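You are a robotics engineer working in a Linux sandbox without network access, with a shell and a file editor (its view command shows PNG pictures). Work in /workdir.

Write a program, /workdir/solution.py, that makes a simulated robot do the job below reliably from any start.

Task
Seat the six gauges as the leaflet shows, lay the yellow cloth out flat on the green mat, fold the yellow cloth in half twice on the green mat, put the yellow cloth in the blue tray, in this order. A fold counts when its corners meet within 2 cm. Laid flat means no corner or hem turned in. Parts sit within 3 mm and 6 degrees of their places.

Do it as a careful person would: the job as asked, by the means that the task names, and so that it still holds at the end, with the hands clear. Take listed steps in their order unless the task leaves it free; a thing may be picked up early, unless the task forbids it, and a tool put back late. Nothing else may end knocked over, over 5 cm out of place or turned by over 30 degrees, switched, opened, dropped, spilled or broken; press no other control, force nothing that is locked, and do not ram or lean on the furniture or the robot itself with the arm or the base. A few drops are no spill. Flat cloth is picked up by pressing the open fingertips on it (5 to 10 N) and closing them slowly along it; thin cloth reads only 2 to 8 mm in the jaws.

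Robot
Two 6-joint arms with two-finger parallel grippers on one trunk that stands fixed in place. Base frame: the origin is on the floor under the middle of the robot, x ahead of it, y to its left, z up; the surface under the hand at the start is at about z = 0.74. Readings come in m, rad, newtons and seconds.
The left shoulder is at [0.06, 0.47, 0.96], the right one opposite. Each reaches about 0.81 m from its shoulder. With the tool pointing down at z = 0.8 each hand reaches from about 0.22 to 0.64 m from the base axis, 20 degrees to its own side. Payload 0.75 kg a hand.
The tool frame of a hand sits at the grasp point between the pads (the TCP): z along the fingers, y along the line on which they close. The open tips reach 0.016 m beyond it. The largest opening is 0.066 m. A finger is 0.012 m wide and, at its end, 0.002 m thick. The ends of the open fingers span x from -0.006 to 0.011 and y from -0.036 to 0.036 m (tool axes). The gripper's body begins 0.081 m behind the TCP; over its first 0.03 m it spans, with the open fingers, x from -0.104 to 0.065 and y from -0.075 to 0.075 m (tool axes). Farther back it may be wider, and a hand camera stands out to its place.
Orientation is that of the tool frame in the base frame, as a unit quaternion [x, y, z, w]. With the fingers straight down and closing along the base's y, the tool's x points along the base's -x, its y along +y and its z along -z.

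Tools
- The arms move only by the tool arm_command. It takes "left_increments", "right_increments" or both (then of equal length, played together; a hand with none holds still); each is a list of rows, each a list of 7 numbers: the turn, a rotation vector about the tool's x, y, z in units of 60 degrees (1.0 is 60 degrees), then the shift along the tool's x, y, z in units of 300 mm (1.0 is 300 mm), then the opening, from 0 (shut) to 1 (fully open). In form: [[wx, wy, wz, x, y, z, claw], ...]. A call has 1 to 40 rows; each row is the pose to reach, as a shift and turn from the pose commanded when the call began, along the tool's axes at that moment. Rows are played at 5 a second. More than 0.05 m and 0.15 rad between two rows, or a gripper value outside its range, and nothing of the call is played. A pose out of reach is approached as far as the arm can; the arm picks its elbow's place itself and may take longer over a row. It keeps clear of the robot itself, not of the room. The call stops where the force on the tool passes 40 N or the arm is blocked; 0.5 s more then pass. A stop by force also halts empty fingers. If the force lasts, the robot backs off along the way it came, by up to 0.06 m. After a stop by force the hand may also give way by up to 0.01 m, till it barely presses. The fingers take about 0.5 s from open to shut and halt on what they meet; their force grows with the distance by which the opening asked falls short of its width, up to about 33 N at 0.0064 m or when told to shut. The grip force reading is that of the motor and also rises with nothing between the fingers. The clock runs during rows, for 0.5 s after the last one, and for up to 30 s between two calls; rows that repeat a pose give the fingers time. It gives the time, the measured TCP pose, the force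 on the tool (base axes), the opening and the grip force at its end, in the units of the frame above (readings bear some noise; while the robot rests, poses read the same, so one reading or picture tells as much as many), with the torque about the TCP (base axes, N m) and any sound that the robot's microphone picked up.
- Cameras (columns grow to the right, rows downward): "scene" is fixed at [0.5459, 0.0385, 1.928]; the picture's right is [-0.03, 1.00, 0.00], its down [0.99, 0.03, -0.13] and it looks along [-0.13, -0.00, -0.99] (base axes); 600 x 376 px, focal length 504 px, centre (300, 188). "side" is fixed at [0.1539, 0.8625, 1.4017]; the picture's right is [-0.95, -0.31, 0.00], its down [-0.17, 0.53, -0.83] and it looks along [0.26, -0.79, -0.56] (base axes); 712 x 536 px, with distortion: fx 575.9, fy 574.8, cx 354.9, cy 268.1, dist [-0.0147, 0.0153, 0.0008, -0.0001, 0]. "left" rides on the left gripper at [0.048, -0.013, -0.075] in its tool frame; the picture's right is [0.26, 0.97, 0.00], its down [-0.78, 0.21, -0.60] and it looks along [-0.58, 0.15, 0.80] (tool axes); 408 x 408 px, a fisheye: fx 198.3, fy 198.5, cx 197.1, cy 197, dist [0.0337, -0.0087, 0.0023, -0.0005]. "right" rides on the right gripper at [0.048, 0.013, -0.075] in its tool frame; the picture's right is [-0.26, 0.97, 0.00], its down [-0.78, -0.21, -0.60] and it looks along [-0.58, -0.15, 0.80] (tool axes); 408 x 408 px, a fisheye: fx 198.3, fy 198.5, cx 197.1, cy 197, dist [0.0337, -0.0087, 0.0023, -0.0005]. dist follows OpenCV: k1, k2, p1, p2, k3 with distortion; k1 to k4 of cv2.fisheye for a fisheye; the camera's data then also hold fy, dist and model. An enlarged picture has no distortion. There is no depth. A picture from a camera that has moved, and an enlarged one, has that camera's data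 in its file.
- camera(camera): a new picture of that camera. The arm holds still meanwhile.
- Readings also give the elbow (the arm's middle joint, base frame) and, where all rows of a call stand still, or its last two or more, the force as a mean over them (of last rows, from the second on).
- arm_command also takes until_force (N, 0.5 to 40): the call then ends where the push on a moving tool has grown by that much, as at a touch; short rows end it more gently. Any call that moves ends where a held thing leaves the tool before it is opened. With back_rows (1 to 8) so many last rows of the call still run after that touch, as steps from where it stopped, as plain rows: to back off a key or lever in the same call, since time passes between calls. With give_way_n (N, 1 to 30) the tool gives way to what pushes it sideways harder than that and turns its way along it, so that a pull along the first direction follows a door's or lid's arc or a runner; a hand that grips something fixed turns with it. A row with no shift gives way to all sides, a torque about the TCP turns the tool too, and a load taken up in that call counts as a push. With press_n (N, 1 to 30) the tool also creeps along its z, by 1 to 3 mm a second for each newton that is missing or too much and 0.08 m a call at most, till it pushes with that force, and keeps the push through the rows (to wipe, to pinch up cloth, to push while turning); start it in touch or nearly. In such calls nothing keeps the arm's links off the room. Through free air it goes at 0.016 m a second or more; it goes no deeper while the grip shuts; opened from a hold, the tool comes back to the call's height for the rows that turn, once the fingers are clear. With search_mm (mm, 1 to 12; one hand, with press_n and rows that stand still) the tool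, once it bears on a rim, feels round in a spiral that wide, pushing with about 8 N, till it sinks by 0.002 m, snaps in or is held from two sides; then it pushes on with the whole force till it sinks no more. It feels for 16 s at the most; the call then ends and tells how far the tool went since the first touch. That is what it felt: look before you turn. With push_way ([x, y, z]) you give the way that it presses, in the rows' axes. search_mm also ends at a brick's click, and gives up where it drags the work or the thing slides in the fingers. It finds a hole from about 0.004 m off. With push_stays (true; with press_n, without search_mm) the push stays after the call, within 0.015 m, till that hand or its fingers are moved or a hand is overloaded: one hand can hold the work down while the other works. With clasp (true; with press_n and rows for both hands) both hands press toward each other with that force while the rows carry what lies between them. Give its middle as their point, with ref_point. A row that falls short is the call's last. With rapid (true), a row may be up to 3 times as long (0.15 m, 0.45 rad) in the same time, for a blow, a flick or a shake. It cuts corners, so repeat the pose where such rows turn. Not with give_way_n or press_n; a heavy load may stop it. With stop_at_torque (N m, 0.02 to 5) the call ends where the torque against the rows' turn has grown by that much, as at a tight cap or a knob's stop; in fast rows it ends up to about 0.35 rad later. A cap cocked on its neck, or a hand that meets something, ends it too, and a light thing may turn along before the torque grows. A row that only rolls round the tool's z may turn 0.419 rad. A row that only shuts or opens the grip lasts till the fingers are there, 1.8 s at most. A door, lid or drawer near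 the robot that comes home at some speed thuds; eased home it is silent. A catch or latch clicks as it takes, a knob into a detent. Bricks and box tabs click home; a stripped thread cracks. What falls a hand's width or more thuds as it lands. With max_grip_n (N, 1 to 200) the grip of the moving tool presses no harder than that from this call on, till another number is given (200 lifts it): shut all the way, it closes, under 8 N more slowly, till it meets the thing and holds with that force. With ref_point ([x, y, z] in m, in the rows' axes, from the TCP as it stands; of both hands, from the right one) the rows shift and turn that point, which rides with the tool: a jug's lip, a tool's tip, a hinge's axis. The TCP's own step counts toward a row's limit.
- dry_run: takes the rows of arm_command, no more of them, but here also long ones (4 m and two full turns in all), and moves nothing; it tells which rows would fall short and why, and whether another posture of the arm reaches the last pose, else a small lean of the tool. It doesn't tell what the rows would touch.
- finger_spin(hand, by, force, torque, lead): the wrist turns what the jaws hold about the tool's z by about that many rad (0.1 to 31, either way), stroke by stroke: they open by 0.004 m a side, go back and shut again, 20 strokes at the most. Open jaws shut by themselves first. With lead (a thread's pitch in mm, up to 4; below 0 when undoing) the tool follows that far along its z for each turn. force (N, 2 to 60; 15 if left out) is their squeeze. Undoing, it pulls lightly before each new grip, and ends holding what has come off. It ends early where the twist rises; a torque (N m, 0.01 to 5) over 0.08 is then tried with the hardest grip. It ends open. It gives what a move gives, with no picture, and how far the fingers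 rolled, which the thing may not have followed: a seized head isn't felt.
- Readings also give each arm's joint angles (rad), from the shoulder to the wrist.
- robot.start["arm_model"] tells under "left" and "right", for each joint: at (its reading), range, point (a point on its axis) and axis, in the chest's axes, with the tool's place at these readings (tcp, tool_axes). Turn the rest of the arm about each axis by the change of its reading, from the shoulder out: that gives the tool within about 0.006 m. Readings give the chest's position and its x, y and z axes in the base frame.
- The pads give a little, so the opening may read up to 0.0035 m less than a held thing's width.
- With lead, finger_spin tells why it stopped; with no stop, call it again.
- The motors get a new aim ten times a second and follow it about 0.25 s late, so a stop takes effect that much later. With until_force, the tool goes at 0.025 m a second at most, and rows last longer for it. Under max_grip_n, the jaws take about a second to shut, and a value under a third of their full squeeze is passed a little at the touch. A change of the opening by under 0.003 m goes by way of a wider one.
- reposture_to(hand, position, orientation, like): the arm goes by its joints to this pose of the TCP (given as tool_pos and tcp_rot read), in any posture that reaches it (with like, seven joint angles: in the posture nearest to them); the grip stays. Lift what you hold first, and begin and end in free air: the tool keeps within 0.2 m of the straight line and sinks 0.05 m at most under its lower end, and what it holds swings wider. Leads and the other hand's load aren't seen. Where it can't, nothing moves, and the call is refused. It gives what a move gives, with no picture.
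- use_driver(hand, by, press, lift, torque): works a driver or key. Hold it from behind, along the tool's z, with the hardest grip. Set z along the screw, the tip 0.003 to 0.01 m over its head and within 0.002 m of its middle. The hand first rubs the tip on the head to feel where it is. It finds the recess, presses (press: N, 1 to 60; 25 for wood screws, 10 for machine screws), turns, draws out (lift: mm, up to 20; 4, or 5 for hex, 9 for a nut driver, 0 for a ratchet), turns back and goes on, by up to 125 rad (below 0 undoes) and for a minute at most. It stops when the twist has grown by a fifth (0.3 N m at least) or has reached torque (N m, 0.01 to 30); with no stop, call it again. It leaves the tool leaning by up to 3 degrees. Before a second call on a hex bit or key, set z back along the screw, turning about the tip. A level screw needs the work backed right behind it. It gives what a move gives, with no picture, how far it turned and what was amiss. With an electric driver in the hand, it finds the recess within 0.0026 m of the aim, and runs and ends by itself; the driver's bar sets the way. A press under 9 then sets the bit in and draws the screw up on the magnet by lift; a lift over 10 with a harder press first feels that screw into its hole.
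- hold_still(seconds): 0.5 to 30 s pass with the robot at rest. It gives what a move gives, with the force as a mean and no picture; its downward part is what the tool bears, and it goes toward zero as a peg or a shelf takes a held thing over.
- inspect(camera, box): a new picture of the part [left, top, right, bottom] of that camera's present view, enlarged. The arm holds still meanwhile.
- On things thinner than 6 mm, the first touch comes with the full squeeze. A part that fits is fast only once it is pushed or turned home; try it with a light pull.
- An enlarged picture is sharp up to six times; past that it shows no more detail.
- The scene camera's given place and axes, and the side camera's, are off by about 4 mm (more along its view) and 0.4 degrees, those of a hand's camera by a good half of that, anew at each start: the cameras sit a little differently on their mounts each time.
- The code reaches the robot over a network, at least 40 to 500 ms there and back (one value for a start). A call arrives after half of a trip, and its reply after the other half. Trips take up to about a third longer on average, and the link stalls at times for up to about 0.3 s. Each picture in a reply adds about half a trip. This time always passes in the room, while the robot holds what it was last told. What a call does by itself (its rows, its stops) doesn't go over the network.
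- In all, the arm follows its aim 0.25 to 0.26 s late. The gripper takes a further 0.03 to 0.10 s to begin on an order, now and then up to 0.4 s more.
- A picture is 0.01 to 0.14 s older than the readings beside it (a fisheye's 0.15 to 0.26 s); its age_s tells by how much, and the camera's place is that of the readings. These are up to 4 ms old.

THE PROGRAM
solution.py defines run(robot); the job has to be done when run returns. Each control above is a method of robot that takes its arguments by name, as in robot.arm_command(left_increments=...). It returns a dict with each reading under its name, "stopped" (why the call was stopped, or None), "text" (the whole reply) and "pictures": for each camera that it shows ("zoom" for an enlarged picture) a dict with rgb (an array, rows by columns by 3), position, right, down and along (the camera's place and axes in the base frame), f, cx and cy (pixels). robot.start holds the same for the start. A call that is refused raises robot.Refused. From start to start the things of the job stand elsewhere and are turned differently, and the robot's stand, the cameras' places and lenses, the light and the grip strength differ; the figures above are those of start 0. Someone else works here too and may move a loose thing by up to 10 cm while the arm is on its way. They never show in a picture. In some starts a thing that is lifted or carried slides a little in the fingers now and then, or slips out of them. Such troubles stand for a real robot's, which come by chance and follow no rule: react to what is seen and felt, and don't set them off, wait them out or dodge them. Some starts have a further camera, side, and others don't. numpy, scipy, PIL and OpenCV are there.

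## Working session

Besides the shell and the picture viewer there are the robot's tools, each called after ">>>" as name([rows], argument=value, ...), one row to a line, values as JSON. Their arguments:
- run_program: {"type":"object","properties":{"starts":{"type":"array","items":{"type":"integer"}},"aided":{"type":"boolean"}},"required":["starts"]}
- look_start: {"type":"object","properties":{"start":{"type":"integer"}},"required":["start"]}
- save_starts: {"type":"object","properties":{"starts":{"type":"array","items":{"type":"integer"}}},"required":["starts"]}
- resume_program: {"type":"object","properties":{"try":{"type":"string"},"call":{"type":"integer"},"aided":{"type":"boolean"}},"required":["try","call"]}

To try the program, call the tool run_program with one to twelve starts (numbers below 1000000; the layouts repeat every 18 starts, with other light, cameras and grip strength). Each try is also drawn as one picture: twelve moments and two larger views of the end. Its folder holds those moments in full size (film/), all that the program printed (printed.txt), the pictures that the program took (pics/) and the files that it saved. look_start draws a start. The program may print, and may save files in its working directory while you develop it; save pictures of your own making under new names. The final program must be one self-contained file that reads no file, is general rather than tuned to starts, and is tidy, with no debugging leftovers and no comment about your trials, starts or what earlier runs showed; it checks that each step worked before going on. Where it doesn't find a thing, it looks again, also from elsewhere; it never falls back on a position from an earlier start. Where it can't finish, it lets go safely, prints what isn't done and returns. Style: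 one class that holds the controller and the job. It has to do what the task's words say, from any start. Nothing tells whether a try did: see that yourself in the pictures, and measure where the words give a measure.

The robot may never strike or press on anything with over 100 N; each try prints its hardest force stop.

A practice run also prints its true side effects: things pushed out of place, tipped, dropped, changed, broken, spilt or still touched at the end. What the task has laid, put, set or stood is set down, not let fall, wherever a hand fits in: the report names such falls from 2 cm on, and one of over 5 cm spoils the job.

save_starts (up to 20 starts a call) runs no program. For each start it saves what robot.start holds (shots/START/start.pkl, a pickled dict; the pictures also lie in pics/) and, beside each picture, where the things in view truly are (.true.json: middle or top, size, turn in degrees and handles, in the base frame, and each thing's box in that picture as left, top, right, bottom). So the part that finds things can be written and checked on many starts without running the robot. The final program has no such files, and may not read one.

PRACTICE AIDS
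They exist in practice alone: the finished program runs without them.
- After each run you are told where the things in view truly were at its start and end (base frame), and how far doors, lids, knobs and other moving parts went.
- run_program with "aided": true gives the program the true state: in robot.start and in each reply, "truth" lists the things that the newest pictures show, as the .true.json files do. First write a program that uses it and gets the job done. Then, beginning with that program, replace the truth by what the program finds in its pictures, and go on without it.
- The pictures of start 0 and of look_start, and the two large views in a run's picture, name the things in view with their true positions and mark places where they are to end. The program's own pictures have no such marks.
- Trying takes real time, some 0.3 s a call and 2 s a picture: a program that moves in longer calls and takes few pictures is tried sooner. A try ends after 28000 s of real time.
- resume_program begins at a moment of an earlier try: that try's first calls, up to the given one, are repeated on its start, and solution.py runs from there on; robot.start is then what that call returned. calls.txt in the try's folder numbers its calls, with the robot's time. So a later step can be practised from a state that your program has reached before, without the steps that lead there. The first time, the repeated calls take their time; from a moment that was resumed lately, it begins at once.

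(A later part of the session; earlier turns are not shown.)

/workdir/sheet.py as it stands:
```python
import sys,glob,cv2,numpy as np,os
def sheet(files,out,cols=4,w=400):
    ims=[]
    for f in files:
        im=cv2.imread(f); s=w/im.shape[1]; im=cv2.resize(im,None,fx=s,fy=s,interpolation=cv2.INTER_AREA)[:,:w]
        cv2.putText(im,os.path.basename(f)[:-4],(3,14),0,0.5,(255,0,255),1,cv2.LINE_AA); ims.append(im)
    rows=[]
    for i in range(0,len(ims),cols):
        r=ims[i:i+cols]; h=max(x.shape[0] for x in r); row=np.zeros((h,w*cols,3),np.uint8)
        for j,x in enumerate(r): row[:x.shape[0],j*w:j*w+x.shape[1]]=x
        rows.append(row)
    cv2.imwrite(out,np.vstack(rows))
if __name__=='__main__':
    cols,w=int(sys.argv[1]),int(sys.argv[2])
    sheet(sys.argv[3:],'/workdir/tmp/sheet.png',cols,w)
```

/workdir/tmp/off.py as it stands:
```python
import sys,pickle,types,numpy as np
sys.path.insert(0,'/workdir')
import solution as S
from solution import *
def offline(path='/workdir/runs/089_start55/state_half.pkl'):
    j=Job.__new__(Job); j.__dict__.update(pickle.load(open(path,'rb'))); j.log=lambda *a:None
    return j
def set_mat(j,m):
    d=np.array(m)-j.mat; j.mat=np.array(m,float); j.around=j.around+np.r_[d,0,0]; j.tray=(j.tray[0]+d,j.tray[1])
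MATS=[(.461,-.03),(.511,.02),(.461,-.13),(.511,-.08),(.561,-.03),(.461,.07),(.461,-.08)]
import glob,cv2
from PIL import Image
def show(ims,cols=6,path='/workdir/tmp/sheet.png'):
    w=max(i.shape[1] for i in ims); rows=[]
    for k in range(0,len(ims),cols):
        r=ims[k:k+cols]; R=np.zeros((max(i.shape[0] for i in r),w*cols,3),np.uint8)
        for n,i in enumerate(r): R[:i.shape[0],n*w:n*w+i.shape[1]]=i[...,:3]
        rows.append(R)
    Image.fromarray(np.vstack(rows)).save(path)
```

```bash
cd /workdir; ls exp; cat tmp/fs.py; cat exp/common.py; cat exp/e57.py; grep -n -A25 '"yellow cloth"' shots/0/pics/*scene*.true.json | head -60
```

```text
common.py
common_old.py
e1.py
e10.py
e11.py
e12.py
e13.py
e14.py
e15.py
e16.py
e17.py
e18.py
e19.py
e2.py
e20.py
e21.py
e22.py
e23.py
e24.py
e25.py
e26.py
e27.py
e28.py
e29.py
e3.py
e30.py
e31.py
e32.py
e33.py
e34.py
e35.py
e36.py
e37.py
e38.py
e4.py
e40.py
e41.py
e42.py
e43.py
e44.py
e45.py
e46.py
e47.py
e48.py
e49.py
e5.py
e50.py
e51.py
e52.py
e53.py
e54.py
e55.py
e56.py
e57.py
e58.py
e59.py
e6.py
e60.py
e61.py
e62.py
e63.py
e7.py
e8.py
e9.py
# fold statistics of a batch: corner offsets in the quarter's own frame
import sys,glob,pickle,re; sys.path.insert(0,'/workdir/tmp')
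from off import *
def frame(j,c,tray):
    far=j.far_hand(); k=j.corners_of(c,QUARTER_PLACES[far][2]) 
    return k
ims=[]
for d in sorted(glob.glob('/workdir/runs/%s_*'%sys.argv[1])):
    L=open(d+'/log.txt').read().split('\n'); prev=None
    st=sorted(glob.glob(d+'/state_n*f2.pkl'),key=lambda f:int(re.search(r'_n(\d+)f',f).group(1)))
    if not st: continue
    j=offline(st[0]); far=j.far_hand()
    dumps={int(f[-14:-10]):f for f in glob.glob(d+'/d_*_cloth.pkl')}
    ns=sorted(dumps); f2=[int(re.search(r'_n(\d+)f',f).group(1)) for f in st]
    for n in f2:
        i=ns.index(n)
        if ns[i-1] in f2: continue
        D0=pickle.load(open(dumps[ns[i-1]],'rb')); D=pickle.load(open(dumps[n],'rb'))
        k0=np.array(D0['truth']['own_corners']); k=np.array(D['truth']['own_corners'])
        # identify: left/right end, upper/lower by x
        order=[]
        for side in (1,-1):
            idx=[a for a in range(4) if (k0[a,1]-k0[:,1].mean())*side>0]; idx.sort(key=lambda a:-k0[a,0]); order+=idx  # lower(protruding), upper
        c0=j.corners_of(D0['cloth'],0); al=unit(c0[0]-c0[1]); out=np.array([al[1],-al[0]])
        h=[(k0[order[a]]-k0[order[a+1]])[:2]@np.array([out,al]).T*1e3 for a in (0,2)]
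        q=j.corners_of(D['cloth'],QUARTER_PLACES[far][2]); ahead=unit(q[2:].sum(0)-q[:2].sum(0)); hem=np.array([-ahead[1],ahead[0]])*SIDE[far]
        tip=q[3 if far=='left' else 2]
        top=[0,1] if far=='right' else [2,3]; bot=[2,3] if far=='right' else [0,1]
        seq=[order[bot[1]],order[bot[0]],order[top[0]],order[top[1]]]
        print(d[-2:],far[0],'strip(step,aside) L',h[0].round().astype(int),'R',h[1].round().astype(int),'z',((k0[order,2]-MAT_Z)*1e3).round().astype(int),'| quarter bottom..top (along,hem,z)',*[np.r_[(k[a,:2]-tip)@np.array([ahead,hem]).T*1e3,(k[a,2]-MAT_Z)*1e3].round().astype(int).tolist() for a in seq],'gap',round(length(k[:,None]-k).max()*1e3),'sides',(length(np.roll(q,-1,0)-q)*1e3).round().astype(int))
        ims+=[D0['cloth']['image'],D['cloth']['image']]
        g=glob.glob(d+'/z_%04d_qs.jpg'%(n+1)); ims.append(cv2.resize(cv2.imread(g[0])[...,::-1],(360,270)) if g else np.zeros((10,10,3),np.uint8))
show([cv2.resize(i,None,fx=min(1,340/i.shape[1]),fy=min(1,340/i.shape[1])) for i in ims],6)

def adopt(robot,path):
    j=restore(robot,path); j.__dict__.setdefault('drawn_in',False); j.__dict__.setdefault('most_moves',14); j.__dict__.setdefault('slipped',False); j.reading=robot.start
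    for h in HANDS:
        j.claw[h]=j.opening(h)/MAX_OPENING if j.opening(h)>0.012 else 0
        j.resume(h,False)
    return j
def look(j,name,r=0.17):
    cloth=j.look_at_cloth(); j.trace_cloth(name,cloth); j.trace_side(name+'s',at(cloth['middle'],0.75),r); return cloth
def close_up(j,hand,p,name,yaw=None,pitch=35,r=0.03):
    yaw=j.bearing(hand,p) if yaw is None else yaw
    pose=j.tips_to(at(p-0.055*way(yaw),0.775),tool_axes(yaw,pitch))
    j.reach_over(hand,pose['to'],pose['axes'],1.0)
    j.shot(name,j.take(hand,at(p,0.75)+r*np.array(list(itertools.product([-1,1],[-1,1],[-.4,.4]))))['rgb'])
def corners(j,name=''):
    j.take('scene'); t=j.truth('yellow cloth')
    if t: j.log('K',name,t['lies_open'],*[str(np.round((np.array(k)-at(j.mat,MAT_Z))*1e3).astype(int).tolist()) for k in t['own_corners']])
def true_corners(j):
    j.take('scene'); k=np.array(j.truth('yellow cloth')['own_corners'])[:,:2]
    return k
def press_down(j,poses,press):
    j.move(**{hand: [dict(pose, to=at(pose["to"], 0.9)), {"by": UP * (pose["to"][2] - 0.865)}] for hand, pose in poses.items()})
    for hand in poses: j.locate(hand); j.trim(hand)
    j.move(pace=0.012, **{hand: {"to": pose["to"] + UP * 0.005} for hand, pose in poses.items()})
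    down = unit(sum(-UP @ j.goal[hand][1] for hand in poses))
    j.move(rest=0, options={"press_n": press, "push_way": down.tolist()}, **{hand: {"rows": 5} for hand in poses})
def jog(j,c,v):
    k=j.corners_of(c,0); inward=unit(k[2]-k[0]); across=np.array([-inward[1],inward[0]])
    rel=(c['outline']-k[0])@np.array([inward,across]).T
    top=rel[:,0].min()
    for depth in np.arange(v['depth'],0,-0.002):
        cut=rel[rel[:,0]<top+depth+0.004,1]
        if np.ptp(cut)<v['width']: break
    j.log('JOG',depth,np.ptp(cut))
    point=k[0]+(top+depth)*inward+(cut.min()+cut.max())/2*across
    pose=dict(j.within_reach('left',at(point,MAT_Z),tool_axes(heading(inward),v['pitch'])),claw=1.0)
    N={'left':pose}
    j.hover_over(N); j.touch_down(N); j.trace_tips('pre',N)
    j.jaws(N,v['close'],rows=6); j.trace_tips('s1',N); corners(j,'shut')
    j.move(rest=1,left={"claw":0.8,"rows":3})
    j.lift_off('left',by=0.04)
def run(robot):
    import json
    v=json.load(open('/workdir/tmp/variant.json'))
    j=adopt(robot,'/workdir/runs/'+v['state']); j.pics=True
    c=j.look_at_cloth()
    for _ in range(2):
        jog(j,c,v)
        c=look(j,'q',0.12); corners(j,'quarter'); j.log(*j.measure(c,0)[1:])
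    j.put_away(c)
    c=look(j,'t',0.12); corners(j,'tray'); j.log(*j.measure(c,0)[1:])
1:{"time_s": 0.0, "things": [{"name": "green plug gauge", "centre": [0.396, 0.455, 0.778], "size": [0.02, 0.02, 0.076], "yaw": 117.0, "tilt": 0, "foot_top_z": [0.74, 0.816], "box": [473, 188, 494, 201]}, {"name": "orange plug gauge", "centre": [0.449, 0.182, 0.778], "size": [0.024, 0.024, 0.076], "yaw": -88.0, "tilt": 0, "foot_top_z": [0.74, 0.816], "box": [357, 207, 372, 220]}, {"name": "blue plug gauge", "centre": [0.429, 0.287, 0.778], "size": [0.028, 0.028, 0.076], "yaw": 132.0, "tilt": 0, "foot_top_z": [0.74, 0.816], "box": [401, 199, 420, 214]}, {"name": "black plug gauge", "centre": [0.367, 0.279, 0.778], "size": [0.032, 0.032, 0.076], "yaw": -102.0, "tilt": 0, "foot_top_z": [0.74, 0.816], "box": [396, 170, 417, 189]}, {"name": "small ring gauge", "centre": [0.382, 0.208, 0.748], "size": [0.043, 0.043, 0.016], "yaw": -111.0, "tilt": 0, "foot_top_z": [0.74, 0.756], "box": [370, 178, 383, 197]}, {"name": "large ring gauge", "centre": [0.416, 0.368, 0.75], "size": [0.053, 0.053, 0.02], "yaw": -20.0, "tilt": 0, "foot_top_z": [0.74, 0.76], "box": [430, 192, 455, 215]}, {"name": "yellow cloth", "centre": [0.371, -0.418, 0.763], "corners": [[0.286, -0.414, 0.754], [0.326, -0.487, 0.742], [0.44, -0.466, 0.757], [0.435, -0.321, 0.741]], "top_z": 0.803, "own_corners": [[0.286, -0.414, 0.754], [0.326, -0.487, 0.742], [0.335, -0.472, 0.775], [0.435, -0.321, 0.741]], "lies_open": 0.2, "box": [77, 139, 148, 209]}, {"name": "green mat", "top": [0.461, -0.03, 0.743], "size": [0.4, 0.38], "yaw": 90.0}, {"name": "cloth tray", "top": [0.586, -0.365, 0.744], "size": [0.202, 0.202], "yaw": -90.0}, {"name": "gauge stand", "centre": [0.536, 0.305, 0.762], "size": [0.208, 0.112, 0.044], "yaw": -90.0,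 "tilt": 0, "foot_top_z": [0.74, 0.784], "box": [369, 228, 463, 281]}]}
```

```bash
cd /workdir; python3 tmp/fs.py 134 2>&1 | cut -c1-220; cat src/dbg.py; nproc
```

```text
72 r strip(step,aside) L [10 10] R [3 2] z [5 6 5 6] | quarter bottom..top (along,hem,z) [-15, -18, 9] [-3, -21, 1] [3, -11, 15] [-10, -16, 13] gap 20 sides [150 151 153 152]
73 l strip(step,aside) L [16  5] R [12  4] z [1 4 1 4] | quarter bottom..top (along,hem,z) [-10, -32, 1] [-15, -2, 3] [-11, -16, 1] [-14, -20, 11] gap 30 sides [145 146 169 157]
74 r strip(step,aside) L [5 7] R [ 23 -14] z [14 10 13  7] | quarter bottom..top (along,hem,z) [-25, -45, 11] [-14, -5, 6] [-3, -21, 21] [-10, -31, 19] gap 42 sides [147 149 165 154]
75 r strip(step,aside) L [8 4] R [10 -1] z [4 6 1 4] | quarter bottom..top (along,hem,z) [-30, -10, 9] [-15, -7, 4] [-4, 2, 9] [-6, -8, 10] gap 28 sides [145 148 150 158]
77 l strip(step,aside) L [13 -1] R [ 7 -1] z [1 3 5 8] | quarter bottom..top (along,hem,z) [-8, -1, 1] [-4, 1, 10] [-3, -4, 12] [0, -27, 13] gap 30 sides [149 149 148 153]
77 l strip(step,aside) L [14  2] R [ 10 -13] z [ 1  4  8 20] | quarter bottom..top (along,hem,z) [-15, -14, 1] [-8, -10, 4] [-3, -1, 9] [-18, -9, 24] gap 24 sides [149 150 160 157]
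78 r strip(step,aside) L [6 3] R [ 7 13] z [10 10 10  8] | quarter bottom..top (along,hem,z) [-16, -14, 7] [-19, -12, 1] [-9, -5, 21] [-5, -24, 15] gap 23 sides [147 153 155 143]
80 r strip(step,aside) L [ 6 14] R [ 12 -13] z [ 2  7  4 14] | quarter bottom..top (along,hem,z) [-14, -13, 1] [-8, 0, 1] [-4, -9, 10] [-16, -9, 12] gap 16 sides [147 152 147 158]
81 r strip(step,aside) L [ 8 15] R [11  4] z [5 3 1 5] | quarter bottom..top (along,hem,z) [-7, -14, 1] [-2, -17, 5] [-2, -7, 8] [-4, -21, 7] gap 13 sides [144 148 157 153]
83 r strip(step,aside) L [5 5] R [14  8] z [6 6 1 8] | quarter bottom..top (along,hem,z) [-8, -9, 1] [-22, -8, 13] [-8, -4, 30] [-4, -18, 14] gap 29 sides [150 153 152 148]
    # debugging aids (not in the final build)
    def log(self, *a):
        if not hasattr(self, "_f"):
            import time; self._f = open("log.txt", "w"); self._t = time.time(); self._np = 0; self._calls = []
        import time
        fmt = lambda v: np.array2string(np.asarray(v, float), precision=4 if np.abs(v).max() < 1.5 else 1, suppress_small=True, max_line_width=300).replace("\n", "") if isinstance(v, np.ndarray) and v.size else (f"{v:.4g}" if isinstance(v, (float, np.floating)) else str(v))
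        self._f.write(f"[c{self.robot._n} t{self.reading['time_s']:.0f} w{time.time() - self._t:.0f}] " + " ".join(" ".join(fmt(v).split()) for v in a) + "\n"); self._f.flush()

    def trace_call(self, rows, options):
        r = self.reading
        import pickle
        with open("calls.pkl", "ab") as f:
            for h in rows: pickle.dump(dict(h=h, aim=self.inverse(h, *self.aim[h], self.read_joints(h), true=False), q=self.read_joints(h), J=self.forward(h, self.read_joints(h))[2], F=r[h + "_ft_force"], T=r[h + "_torque"], opt=options, stopped=r["stopped"]), f)
        extra = [l for l in r["text"].split("\n") if not l.startswith(("time_s", "left_", "right_", "chest", "left joints", "right joints", "stops so far"))]
        self.log("  mv", len(next(iter(rows.values()))), *[f"{h[0]}:{np.round(self.pose(h)[0], 3).tolist()} e{np.round((self.pose(h)[0] - self.goal[h][0]) * 1e3, 1).tolist()} F{np.round(r[h + '_ft_force']).astype(int).tolist()} w{self.opening(h) * 1e3:.1f} g{r[h + '_finger_force']}".replace(", ", ",") for h in rows], *([options] if options else []), *extra)

    def trace_picture(self, camera, picture):
        pass

    def dump(self, name, **data):
        import pickle
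        self.log("dump", name)
        pickle.dump(data, open(f"d_{self.robot._n:04d}_{name}.pkl", "wb"))

    def save_state(self, name):
        import pickle
        pickle.dump({k: v for k, v in self.__dict__.items() if k not in ("robot", "_f", "_t", "_np", "_calls")}, open(f"state_{name}.pkl", "wb"))
        self.log("STATE", name)

    def truth(self, name):
        for t in self.robot._last.get("truth", []):
            if t["name"] == name: return t


    def before_pinch(self, hand, pose):
        t = self.truth("yellow cloth")
        if t:
            p = pose["to"] + pose["axes"] @ TIPS; k = np.array(t["own_corners"]); c = k[length(k - p).argmin()]
            self.log("corner-from-pinch", hand, (c - p) * 1e3)

    pics = False

    def shot(self, name, rgb):
        cv2.imwrite(f"z_{self.robot._n:04d}_{name}.jpg", rgb[..., ::-1])

    def trace_mask(self, name, image, mask):
        if self.pics:
            v = image.copy(); cv2.drawContours(v, cv2.findContours(mask.astype(np.uint8), 0, 1)[0], -1, (255, 0, 255)); self.shot(name, v)

    def trace_tips(self, name, hands, r=0.05):
        for h in hands if self.pics else ():
            p, A = self.pose(h)
            self.shot(name + h[0], self.take(h, p + (TIPS + r * np.array(list(itertools.product([-1, 1], [-1.2, 1.2], [0])))) @ A.T)["rgb"])

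    def trace_side(self, name, c, r=0.2):
        if not self.pics: return
        if "side" not in self.frames:
            try: self.frames["side"] = self.wrap_picture(self.robot.camera(camera="side")["pictures"]["side"], "side")
            except Exception: self.frames["side"] = None
        if self.frames["side"] is None: return
        px = self.project(self.frames["side"], np.asarray(c) + r * np.array(list(itertools.product([-.8, .8], [-1, 1], [-.7, .7]))))
        self.shot(name, self.enlarge("side", np.clip(px.min(0), 0, [690, 510]), np.clip(px.max(0), 20, [712, 536]))["rgb"])

    def trace_cloth(self, name, cloth):
        t = self.truth("yellow cloth"); rect = cv2.minAreaRect((cloth["outline"] * 1e3).astype(np.float32))
        self.log("CLOTH", name, "area", cloth["area"] / 0.09, "rect", np.sort(rect[1]), round(wrap(rect[2], 90)), "mid", cloth["middle"] - self.mat)
        if t:
            k = np.array(t["own_corners"])
            self.log("  TRUE", t["lies_open"], t["top_z"], "gaps", np.array([round(length(a - b) * 1e3) for a, b in itertools.combinations(k, 2)]), "z", (k[:, 2] - MAT_Z) * 1e3)
        self.shot(name, cloth["image"]); self.save_state(name)

    def trace_pair(self, pair):
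        t = self.truth("yellow cloth")
        if t: self.log("  true corner dist", *[round(length(np.array(t["own_corners"])[:, :2] - g["at"]).min() * 1e3) for g in pair])

    def trace_corners(self, name):
        if self.pics:
            self.take("scene"); t = self.truth("yellow cloth")
            if t: self.log("K", name, t["lies_open"], *[str(np.round((np.array(k) - at(self.mat, MAT_Z)) * 1e3).astype(int).tolist()) for k in t["own_corners"]])
2
```

View /workdir/tmp/sheet.png

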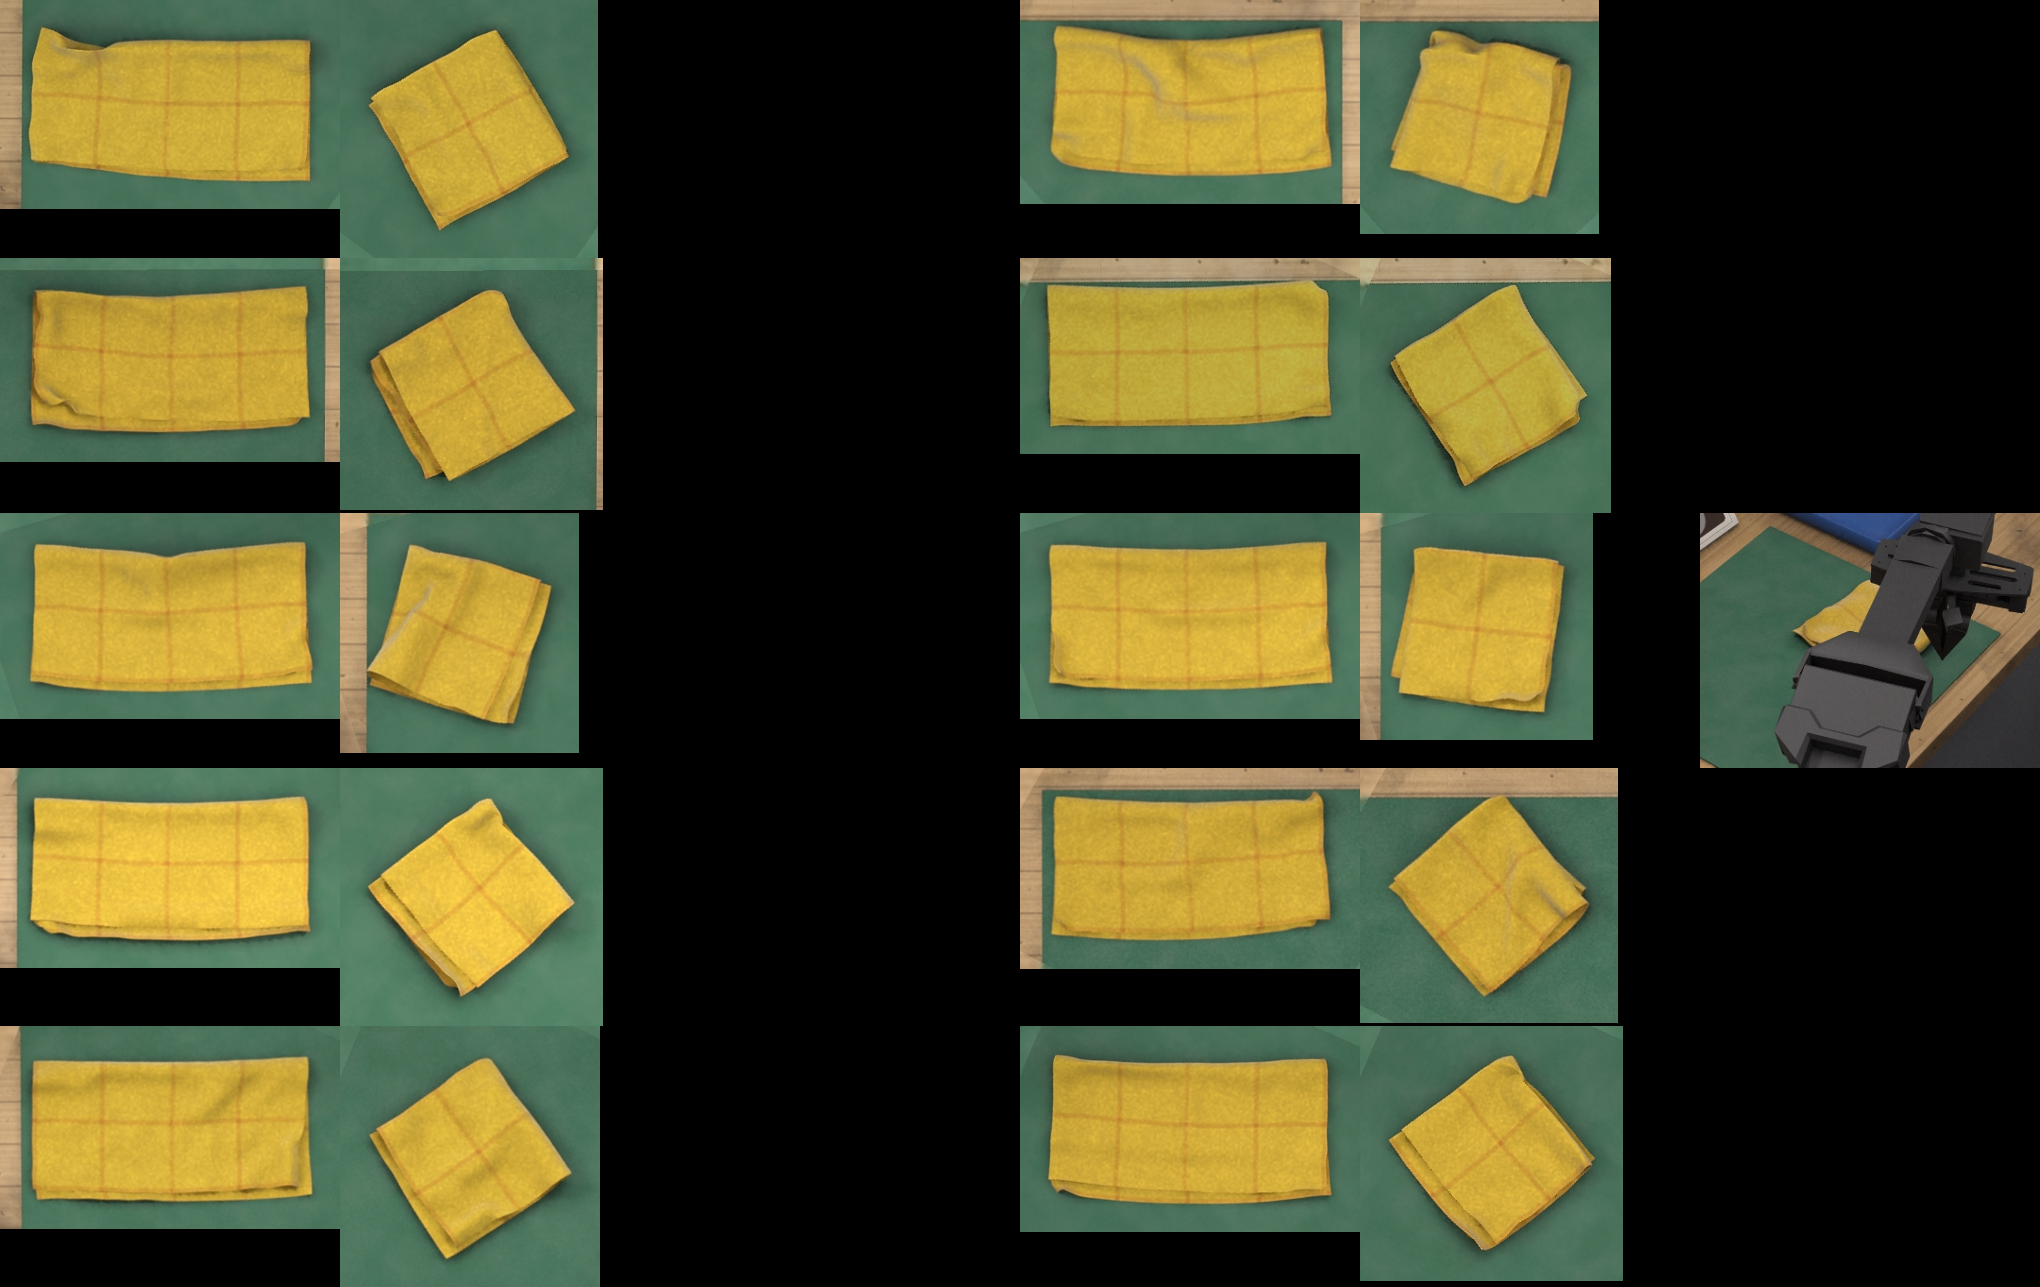

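```bash
cd /workdir; for i in 40 41 42 43 44 45 46 47 48 49 50 51 52 53 54 55 56; do echo "--- e$i"; head -c 700 exp/e$i.py | head -9 | cut -c1-170; done 2>/dev/null | head -150
```

```text
--- e40
def run(robot):
    j=adopt(robot,'/workdir/runs/078_start55/state_b1.pkl')
    c=look(j,'a'); corners(j,'flat')
    j.fold_once(c)
    c=look(j,'b'); corners(j,'half'); j.log(*j.measure(c,45)); j.save_state('half')
--- e41
def run(robot):
    j=adopt(robot,'/workdir/runs/089_start55/state_half.pkl'); j.pics=True
    c=look(j,'a')
    j.fold_again(c)
    c=look(j,'b',0.12); corners(j,'quarter'); j.log(*j.measure(c,45)); j.save_state('quarter')
--- e42
def run(robot):
    j=adopt(robot,'/workdir/runs/089_start55/state_half.pkl'); j.pics=True
    c=j.look_at_cloth(); k=j.corners_of(c,45); u=unit(k[2]-k[3]); v=unit(k[0]-k[3])
    d=unit(u+v)
    trial(j,'straddle','left',k[3]+0.020*d,heading(d)+90,opening=0.066)
    j.park('left')
    trial(j,'end','right',k[1]+0.09*-v+0.014*-u,heading(-u),shift=0.018,opening=0.044,roll=7,roll2=20,up=0.06)
    look(j,'b')
--- e43
def run(robot):
    j=adopt(robot,'/workdir/runs/089_start55/state_half.pkl'); j.pics=True
    c=j.look_at_cloth(); k=j.corners_of(c,45); u=unit(k[2]-k[3]); v=unit(k[0]-k[3])
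    start=k[1]+0.09*-v; end=k[0]+0.09*-v
    level=rolled_grip(j,'right',start-0.014*u,heading(-u))
    turn_over(j,start,end,level,0.02,c['middle'])
    c=look(j,'b',0.12); corners(j,'quarter'); j.log(*j.measure(c,45)); j.save_state('quarter')
--- e44
def run(robot):
    j=adopt(robot,'/workdir/runs/078_start55/state_b1.pkl')
    j.fold_once(j.look_at_cloth()); j.park(*HANDS); corners(j,'half'); j.save_state('half'); j.pics=True
    fold_two(j)
--- e45
def run(robot):
    j=adopt(robot,'/workdir/runs/078_start55/state_b1.pkl')
    drape_out(j,j.look_at_cloth()); j.pics=True; c=look(j,'h'); corners(j,'half'); j.save_state('half')
    flip(j,c,'left')
--- e46
def run(robot):
    j=adopt(robot,'/workdir/runs/099_start55/state_quarter.pkl'); j.pics=True
    j.put_away(j.look_at_cloth())
    c=look(j,'t',0.12); corners(j,'tray'); j.log(*j.measure(c,0),j.tray[0]); j.save_state('tray')
--- e47
def run(robot):
    import json
    V=json.load(open('/workdir/tmp/variant.json'))
    j=adopt(robot,'/workdir/runs/099_start55/state_half.pkl')
    j.fold_again(j.look_at_cloth(),**V)
    c=j.look_at_cloth(); j.trace_cloth('q',c); corners(j,'quarter'); j.save_state('quarter')
--- e48
def run(robot):
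    import json
    j=adopt(robot,'/workdir/runs/099_start55/state_half.pkl'); j.pics=True
    for pair in json.load(open('/workdir/tmp/variant.json')):
        c=j.look_at_cloth(); k=j.corners_of(c,0)
        for h,v,q in zip(HANDS,pair,k):
            straddle_trial(j,h[0],h,q,-45*SIDE[h],**v)
    j.trace_cloth('end',j.look_at_cloth())
--- e49
def run(robot):
    j=adopt(robot,'/workdir/runs/099_start55/state_half.pkl'); j.pics=True
    j.fold_again(j.look_at_cloth())
    c=look(j,'q',0.11); corners(j,'quarter'); j.log(*j.measure(c,0)); j.save_state('quarter')
    k=j.corners_of(c,0); tip,apex=k[1],k[3]
    j.pat('right',[tip+p*(apex-tip) for p in (0.82,0.5,0.1)])
    c=look(j,'qp',0.11); corners(j,'patted'); j.log(*j.measure(c,0)); j.save_state('patted')
    j.put_away(c)
    c=look(j,'t',0.12); corners(j,'tray'); j.log(*j.measure(c,0)); j.save_state('tray')
--- e50
def run(robot):
    import json
    j=adopt(robot,'/workdir/runs/099_start55/state_half.pkl')
    flip2(j,**json.load(open('/workdir/tmp/variant.json')))
--- e51
def run(robot):
    import json
    j=adopt(robot,'/workdir/runs/099_start55/state_half.pkl')
    fold_mid(j,**json.load(open('/workdir/tmp/variant.json')))
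--- e52
def run(robot):
    j=adopt(robot,'/workdir/runs/078_start55/state_b1.pkl')
    j.fold_once(j.look_at_cloth()); j.pics=True
    c=look(j,'h',0.17); corners(j,'half'); j.log(*j.measure(c,0)); j.save_state('half')
    fold_mid2(j)
--- e53
def run(robot):
    j=adopt(robot,'/workdir/runs/078_start55/state_b1.pkl')
    for f,op,press,rows in ((.5,40,6.5,6),(.3,40,9.5,6),(.7,50,6.5,6),(.4,50,9.5,6),(.6,40,9.5,12),(.2,40,6.5,12),(.78,50,9.5,12),(.5,30,9.5,8),(.3,40,9.5,6),(.7,40,6.5,6
        k=true_corners(j); order=[np.argmax(k@way(a)) for a in (135,225,315,45)]; k=k[order]+[-0.003,0.005]
        across=unit(k[0]+k[3]-k[1]-k[2]); poses={}
        for hand,near,far in zip(HANDS,k[:2],k[:1:-1]):
            inward=-SIDE[hand]*across
            poses[hand]=dict(j.plan_pinch(hand,near+f*(far-near)+0.016*inward,heading(across)-90,heading(inward))[1],claw=op/66)
        press_down(j,poses,press)
--- e54
def run(robot):
    import json
    j=adopt(robot,'/workdir/runs/'+json.load(open('/workdir/tmp/variant.json'))['state']); j.pics=True
    j.fold_once(j.look_at_cloth())
    c=look(j,'h',0.17); corners(j,'half'); j.log(*j.measure(c,0)[1:]); j.save_state('half')
    j.fold_again(c)
    c=look(j,'q',0.12); corners(j,'quarter'); j.log(*j.measure(c,0)[1:]); j.save_state('quarter')
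    j.put_away(c)
    c=look(j,'t',0.12); corners(j,'tray'); j.log(*j.measure(c,0)[1:]); j.save_state('tray')
--- e55
def run(robot):
    import json
    v=json.load(open('/workdir/tmp/variant.json'))
    j=adopt(robot,'/workdir/runs/'+v['state']); j.pics=True
    if not v.get('half'):
        j.fold_once(j.look_at_cloth())
    for k in range(3):
        c=look(j,'h',0.17); corners(j,'half'); j.log(*j.measure(c,0)[1:]); j.save_state('half%d'%k)
        s,a=j.layer_offsets(c)
--- e56
def run(robot):
    import json
    v=json.load(open('/workdir/tmp/variant.json'))
    j=adopt(robot,'/workdir/runs/'+v['state']); j.pics=True
    cloth=j.look_at_cloth()
    corners_=j.corners_of(cloth,0)
    (hem, near), (crease, far) = j.middle_of_side(cloth, *corners_[:2]), j.middle_of_side(cloth, *corners_[2:])
    yaw = heading(far - near); bias=j.stripe_bias[1]*way(yaw+90)
    poses = {"left": j.plan_edge_pinch("left", hem - bias - v.get('depth',0.002) * near, yaw, 34),
```

```bash
cd /workdir; grep -n "^def " exp/common_old.py; sed -n '/^def flip2/,/^def fold_mid(/p' exp/common_old.py | head -70; for r in 09{3,4,5,6,7,8,9} 10{0,1,2,3,4,5,6,7,8,9} 11{0,1,2,3,4,5}; do d=$(ls -d runs/${r}_* | head -1); echo "$d: $(grep -E ' K (quarter|flip|end|q|laid|after)' $d/log.txt | tail -1 | cut -c1-140) | $(ls $d | grep z_ | sed 's/z_[0-9]*_//; s/.jpg//' | tr '\n' ' ' | cut -c1-100)"; done
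```

```text
2:def adopt(robot,path):
8:def look(j,name,r=0.17):
10:def lean_pose(j,hand,point,yaws,claw,tilt=0,out=None):
24:def skid(j,hand,corner,out,tilt=7,lead=0.018):
31:def drag(j,hand,point,steps,yaws,claw=0.0,force=3):
36:def close_up(j,hand,p,name,yaw=None,pitch=35,r=0.03):
41:def corners(j,name=''):
44:def dart_lay(j,k,d=0.03,op=0.044,pitch=20,outward=False,extra=0.002):
63:def ridge_lay(j,k,inset=0.022,op=0.044,side=0.012,end=-0.175,pull=0.012):
79:def ridge_lay(j,k,inset=0.045,op=0.044,side=0.012,back=0.045):
96:def pull(j,k,by,inset=0.009,apart=0.002):
103:def tips_of(c):
105:def pull(j,k,to,inset=0.012):
112:def pull(j,c,k,by,op=0.04,inset=0.005,side=0.01,full=0.304):
125:def ridge_lay(j,k,inset=0.045,op=0.044,side=0.012,back=0.05):
140:def hem_lay(j,k,inset=0.012,op=0.046,side=0.012,back=0.015,tilt=8,pull=0.07,taut=0.005,force=4):
157:def corner_lay(j,k,depth=(0.035,0.035),op=0.05,side=0.013,tilt=40,taut=0.008,splay=None,end=-0.15):
172:def corner_lay(j,k,depth=(0.035,0.035),op=0.05,side=0.013,tilt=40,taut=0.008,end=-0.15,high=0.03):
189:def dab(j,k,op=0.025,side=0.009,inset=0.006,roll=0.014,pull=0.016):
runs/093_start55: [c31 t618 w60] K end 0.44 [115, -27, 65] [109, -39, 58] [-47, 152, 17] [-45, 146, 21] | straddleprel straddlel straddles endprer endr ends b bs 
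runs/094_start55: [c39 t622 w79] K quarter 0.32 [-58, 136, 4] [70, 20, 13] [-60, 152, 1] [-58, 153, 3] | a as prer pinr prer pinr up down b bs 
runs/095_start55: [c39 t627 w111] K quarter 0.3 [-141, -10, 1] [-165, -92, 1] [-136, -26, 8] [-139, -26, 9] | a as prel prer pinl pinr hang top gl gr gl gr endl endr b bs 
runs/096_start55: [c29 t608 w49] K quarter 0.36 [-55, 140, 5] [101, 14, 1] [-60, 152, 1] [-67, 162, 2] | prer pinr up down b bs 
runs/097_start55:  | 
runs/098_start55: [c62 t628 w170] K quarter 0.28 [132, -89, 18] [125, -94, 13] [124, -55, 4] [51, -83, 4] | prel pinl prer pre pinr up down b bs 
runs/099_start55: [c49 t605 w116] K quarter 0.24 [-147, -150, 2] [-152, -146, 1] [-151, -152, 10] [-149, -150, 5] | h hs prel pinl up down q qs 
runs/100_start55:  | prer pinr up over t ts 
runs/101_start55:  | 
runs/102_start55:  | 
runs/103_start55:  | 
runs/104_start55: [c20 t603 w39] K quarter 0.36 [-149, -146, 1] [-147, -147, 2] [-153, -148, 18] [-155, 126, 11] | prel pinl q 
runs/105_start55: [c21 t606 w44] K quarter 0.26 [-147, -148, 1] [-146, -150, 2] [-142, -151, 16] [-146, -120, 8] | prel pinl q 
runs/106_start55: [c20 t602 w43] K quarter 0.25 [-148, -148, 1] [-146, -152, 2] [-148, -160, 25] [-159, -153, 12] | prel pinl q 
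runs/107_start55:  | ll rr ll rr end 
runs/108_start55: [c21 t605 w50] K quarter 0.24 [-151, -145, 1] [-154, -143, 1] [-147, -154, 33] [-152, -153, 18] | prel pinl q qs qp qps prer pinr up over t ts tp tps 
runs/109_start55:  | prel pinl mid q qs 
runs/110_start55:  | prel pinl mid q qs 
runs/111_start55:  | prer pinr prer pinr a prel pinl up upl turned q qs 
runs/112_start55: [c84 t657 w214] K q 0.26 [-165, 2, 1] [-152, 5, 10] [-141, 0, 1] [-133, 14, 2] | h hs prel pinl prel pinl prer pinr up q qs 
runs/113_start55:  | end ends 
runs/114_start55: [c57 t617 w124] K quarter 0.26 [-169, 4, 1] [-161, -52, 8] [-154, -90, 8] [-167, -6, 2] | prel prer pinl pinr h hs prel prer pinl pinr q qs prer pinr up t ts 
runs/115_start55: [c83 t653 w218] K quarter 0.29 [-128, -117, 1] [-168, -9, 2] [-166, -3, 1] [-118, -98, 1] | gl gr prel prer pinl pinr h hs h hs h hs gl gr prel prer pinl pinr q qs 
```

```bash
cd /workdir; grep -l "def flip2" -r exp tmp runs/1{09,10}_* 2>/dev/null | head; ls runs/099_start55 | head -40; grep -E " K |PINCH" runs/{099,104,105,106,108,109,110}_start55/log.txt | cut -c1-170; python3 sheet.py 5 380 runs/099_start55/z_*_{hs,up,down,q,qs}.jpg runs/108_start55/z_*_{pinl,q,qs}.jpg runs/10{9}_start55/z_*_mid.jpg runs/109_start55/z_*_{mid,qs}.jpg 2>&1 | tail -1
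```

```text
tmp/common_old.py
runs/109_start55/solution.py
runs/110_start55/solution.py
calls.pkl
calls.txt
d_0003_cloth.pkl
d_0021_cloth.pkl
d_0047_cloth.pkl
film
film.png
log.txt
pics
printed.txt
solution.py
state_h.pkl
state_half.pkl
state_q.pkl
state_quarter.pkl
z_0021_h.jpg
z_0023_hs.jpg
z_0029_prel.jpg
z_0034_pinl.jpg
z_0037_up.jpg
z_0040_down.jpg
z_0047_q.jpg
z_0048_qs.jpg
runs/099_start55/log.txt:[c12 t553 w23] PINCH l3.0mm/4N r3.0mm/3N
runs/099_start55/log.txt:[c24 t571 w61] K half 0.5 [-147, -149, 1] [-145, -151, 2] [-147, 145, 3] [-145, 145, 1]
runs/099_start55/log.txt:[c33 t587 w83] PINCH l2.3mm/3N
runs/099_start55/log.txt:[c36 t590 w93] K up 0.31 [-147, -150, 1] [-146, -144, 3] [-150, -35, 115] [-150, -34, 115]
runs/099_start55/log.txt:[c39 t594 w102] K down 0.24 [-147, -150, 1] [-152, -147, 1] [-152, -146, 20] [-152, -150, 17]
runs/099_start55/log.txt:[c49 t605 w116] K quarter 0.24 [-147, -150, 2] [-152, -146, 1] [-151, -152, 10] [-149, -150, 5]
runs/104_start55/log.txt:[c10 t586 w17] PINCH l2.6mm/3N
runs/104_start55/log.txt:[c20 t603 w39] K quarter 0.36 [-149, -146, 1] [-147, -147, 2] [-153, -148, 18] [-155, 126, 11]
runs/105_start55/log.txt:[c11 t589 w23] PINCH l2.6mm/3N
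runs/105_start55/log.txt:[c21 t606 w44] K quarter 0.26 [-147, -148, 1] [-146, -150, 2] [-142, -151, 16] [-146, -120, 8]
runs/106_start55/log.txt:[c10 t586 w18] PINCH l2.6mm/3N
runs/106_start55/log.txt:[c20 t602 w43] K quarter 0.25 [-148, -148, 1] [-146, -152, 2] [-148, -160, 25] [-159, -153, 12]
runs/108_start55/log.txt:[c10 t586 w19] PINCH l2.6mm/4N
runs/108_start55/log.txt:[c21 t605 w50] K quarter 0.24 [-151, -145, 1] [-154, -143, 1] [-147, -154, 33] [-152, -153, 18]
runs/108_start55/log.txt:[c28 t622 w67] K patted 0.24 [-151, -145, 1] [-153, -143, 2] [-148, -157, 25] [-152, -149, 13]
runs/108_start55/log.txt:[c36 t641 w94] PINCH r5.9mm/4N
runs/108_start55/log.txt:[c51 t664 w141] K tray 0.17 [49, -411, 2] [50, -415, 2] [49, -427, 36] [52, -418, 23]
runs/108_start55/log.txt:[c58 t682 w162] K traypat 0.19 [60, -417, 2] [63, -420, 2] [55, -422, 14] [66, -420, 11]
runs/109_start55/log.txt:[c11 t588 w20] PINCH l4.3mm/2N
runs/109_start55/log.txt:[c16 t594 w34] K down 0.23 [-152, -145, 1] [-150, -147, 1] [-132, -130, 24] [-133, -131, 14]
runs/110_start55/log.txt:[c11 t586 w15] PINCH l4.0mm/2N
runs/110_start55/log.txt:[c16 t592 w33] K down 0.22 [-150, -146, 1] [-148, -149, 2] [-146, -125, 25] [-144, -133, 6]
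AttributeError: 'NoneType' object has no attribute 'shape'
```

```bash
cd /workdir; sed -n '/def fold_again/,/def put_away/p' runs/099_start55/solution.py | head -50; sed -n '/def plan_straddle/,/def fold/p' runs/099_start55/solution.py | head -5; sed -n '/^def flip2/,/^def [a-eg-z]/p' runs/110_start55/solution.py | head -40; python3 sheet.py 4 420 $(ls runs/099_start55/z_*_{pinl,up,down,qs}.jpg runs/108_start55/z_*_{q,qs}.jpg runs/109_start55/z_*_{mid,qs}.jpg)
```

```text
    def fold_again(self, cloth, short=0.014):
        """Hangs the strip from one end, lays its lower half on the mat and brings the held end down on the other."""
        poses, hold, hang, lay, end = self.plan_fold_again(self.corners_of(cloth, FOLD_YAW))
        self.pinch(poses, FIRM_GRIP)
        self.move(pace=0.03, rest=4, **hang)
        self.check_hold(*HANDS)
        self.trace_side("hang", at(end, 0.9))  #dbg
        self.move(pace=0.02, **lay)
        self.trace_side("top", at(end + 0.08 * way(SQUARE_YAW), 0.8))  #dbg
        yaw = SQUARE_YAW
        for path in [(0.04, 0.055)], [(0.008, 0.025), (0, 0.012)]:
            end, yaw = self.lying_end(end, yaw)
            self.move(pace=0.015, **self.abreast(hold, [(end + (short + far) * way(yaw), MAT_Z + height, yaw) for far, height in path]))
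        self.trace_tips("end", HANDS)  #dbg
        self.let_go(*HANDS)
    # debugging aids (not in the final build)
    def log(self, *a):
        if not hasattr(self, "_f"):
            import time; self._f = open("log.txt", "w"); self._t = time.time(); self._np = 0; self._calls = []
        import time
        fmt = lambda v: np.array2string(np.asarray(v, float), precision=4 if np.abs(v).max() < 1.5 else 1, suppress_small=True, max_line_width=300).replace("\n", "") if isinstance(v, np.ndarray) and v.size else (f"{v:.4g}" if isinstance(v, (float, np.floating)) else str(v))
        self._f.write(f"[c{self.robot._n} t{self.reading['time_s']:.0f} w{time.time() - self._t:.0f}] " + " ".join(" ".join(fmt(v).split()) for v in a) + "\n"); self._f.flush()

    def trace_call(self, rows, options):
        r = self.reading
        import pickle
        with open("calls.pkl", "ab") as f:
            for h in rows: pickle.dump(dict(h=h, aim=self.inverse(h, *self.aim[h], self.read_joints(h), true=False), q=self.read_joints(h), J=self.forward(h, self.read_joints(h))[2], F=r[h + "_ft_force"], T=r[h + "_torque"], opt=options, stopped=r["stopped"]), f)
        extra = [l for l in r["text"].split("\n") if not l.startswith(("time_s", "left_", "right_", "chest", "left joints", "right joints", "stops so far"))]
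        self.log("  mv", len(next(iter(rows.values()))), *[f"{h[0]}:{np.round(self.pose(h)[0], 3).tolist()} e{np.round((self.pose(h)[0] - self.goal[h][0]) * 1e3, 1).tolist()} F{np.round(r[h + '_ft_force']).astype(int).tolist()} w{self.opening(h) * 1e3:.1f} g{r[h + '_finger_force']}".replace(", ", ",") for h in rows], *([options] if options else []), *extra)

    def trace_picture(self, camera, picture):
        pass

    def dump(self, name, **data):
        import pickle
        self.log("dump", name)
        pickle.dump(data, open(f"d_{self.robot._n:04d}_{name}.pkl", "wb"))

    def save_state(self, name):
        import pickle
        pickle.dump({k: v for k, v in self.__dict__.items() if k not in ("robot", "_f", "_t", "_np", "_calls")}, open(f"state_{name}.pkl", "wb"))
        self.log("STATE", name)

    def truth(self, name):
        for t in self.robot._last.get("truth", []):
            if t["name"] == name: return t


    def before_pinch(self, hand, pose):
    def plan_straddle(self, hand, corner, inward, least_pitch=14):
        """A pinch that takes all layers at a corner: both fingers stand on the bench, one at each side of it."""
        pose = self.plan_pinch(hand, corner + 0.02 * way(inward), inward + 90, inward, least_pitch)[1]
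        return pose and dict(pose, claw=1.0)

def flip2(j,psi=0,curve=TURN_OVER_CURVE,inside=0.015,pitch=0,pace=0.02,depth=0.025,mid=False):
    cloth=j.look_at_cloth()
    hand, k = j.folding_hand(), j.corners_of(cloth, 0)
    side, yaw = SIDE[hand], heading(k[0] - k[1]) - 90
    start, end = k[:2] if hand == "left" else k[1::-1]
    pose = j.tips_to(at(start+depth*way(yaw-45*side),MAT_Z),tool_axes(yaw-45*side,pitch),claw=1.0,inward=0.003*way(yaw-45*side))
    start, end = start + depth * way(yaw - 45 * side), end + inside * way(yaw + 45 * side)
    route = [j.within_reach(hand, at(start + part * (end - start), MAT_Z + height), turn(UP * np.radians(psi) * side * turned) @ tool_axes(yaw-45*side), LONG_REACH) for part, height, turned in curve]
    j.pinch({hand: pose}, LIGHT_GRIP); j.pics=True
    if mid:
        j.move(pace=pace, **{hand: route[:3]}); j.trace_side('mid',at(cloth['middle'],0.8),0.15); route=route[3:]
    j.move(pace=pace, **{hand: route}); corners(j,'down'); j.log('open',j.opening(hand))
    j.let_go(hand)
    c=look(j,'q',0.11); j.log(*j.measure(c,0)); j.save_state('quarter')
def run(robot):
```

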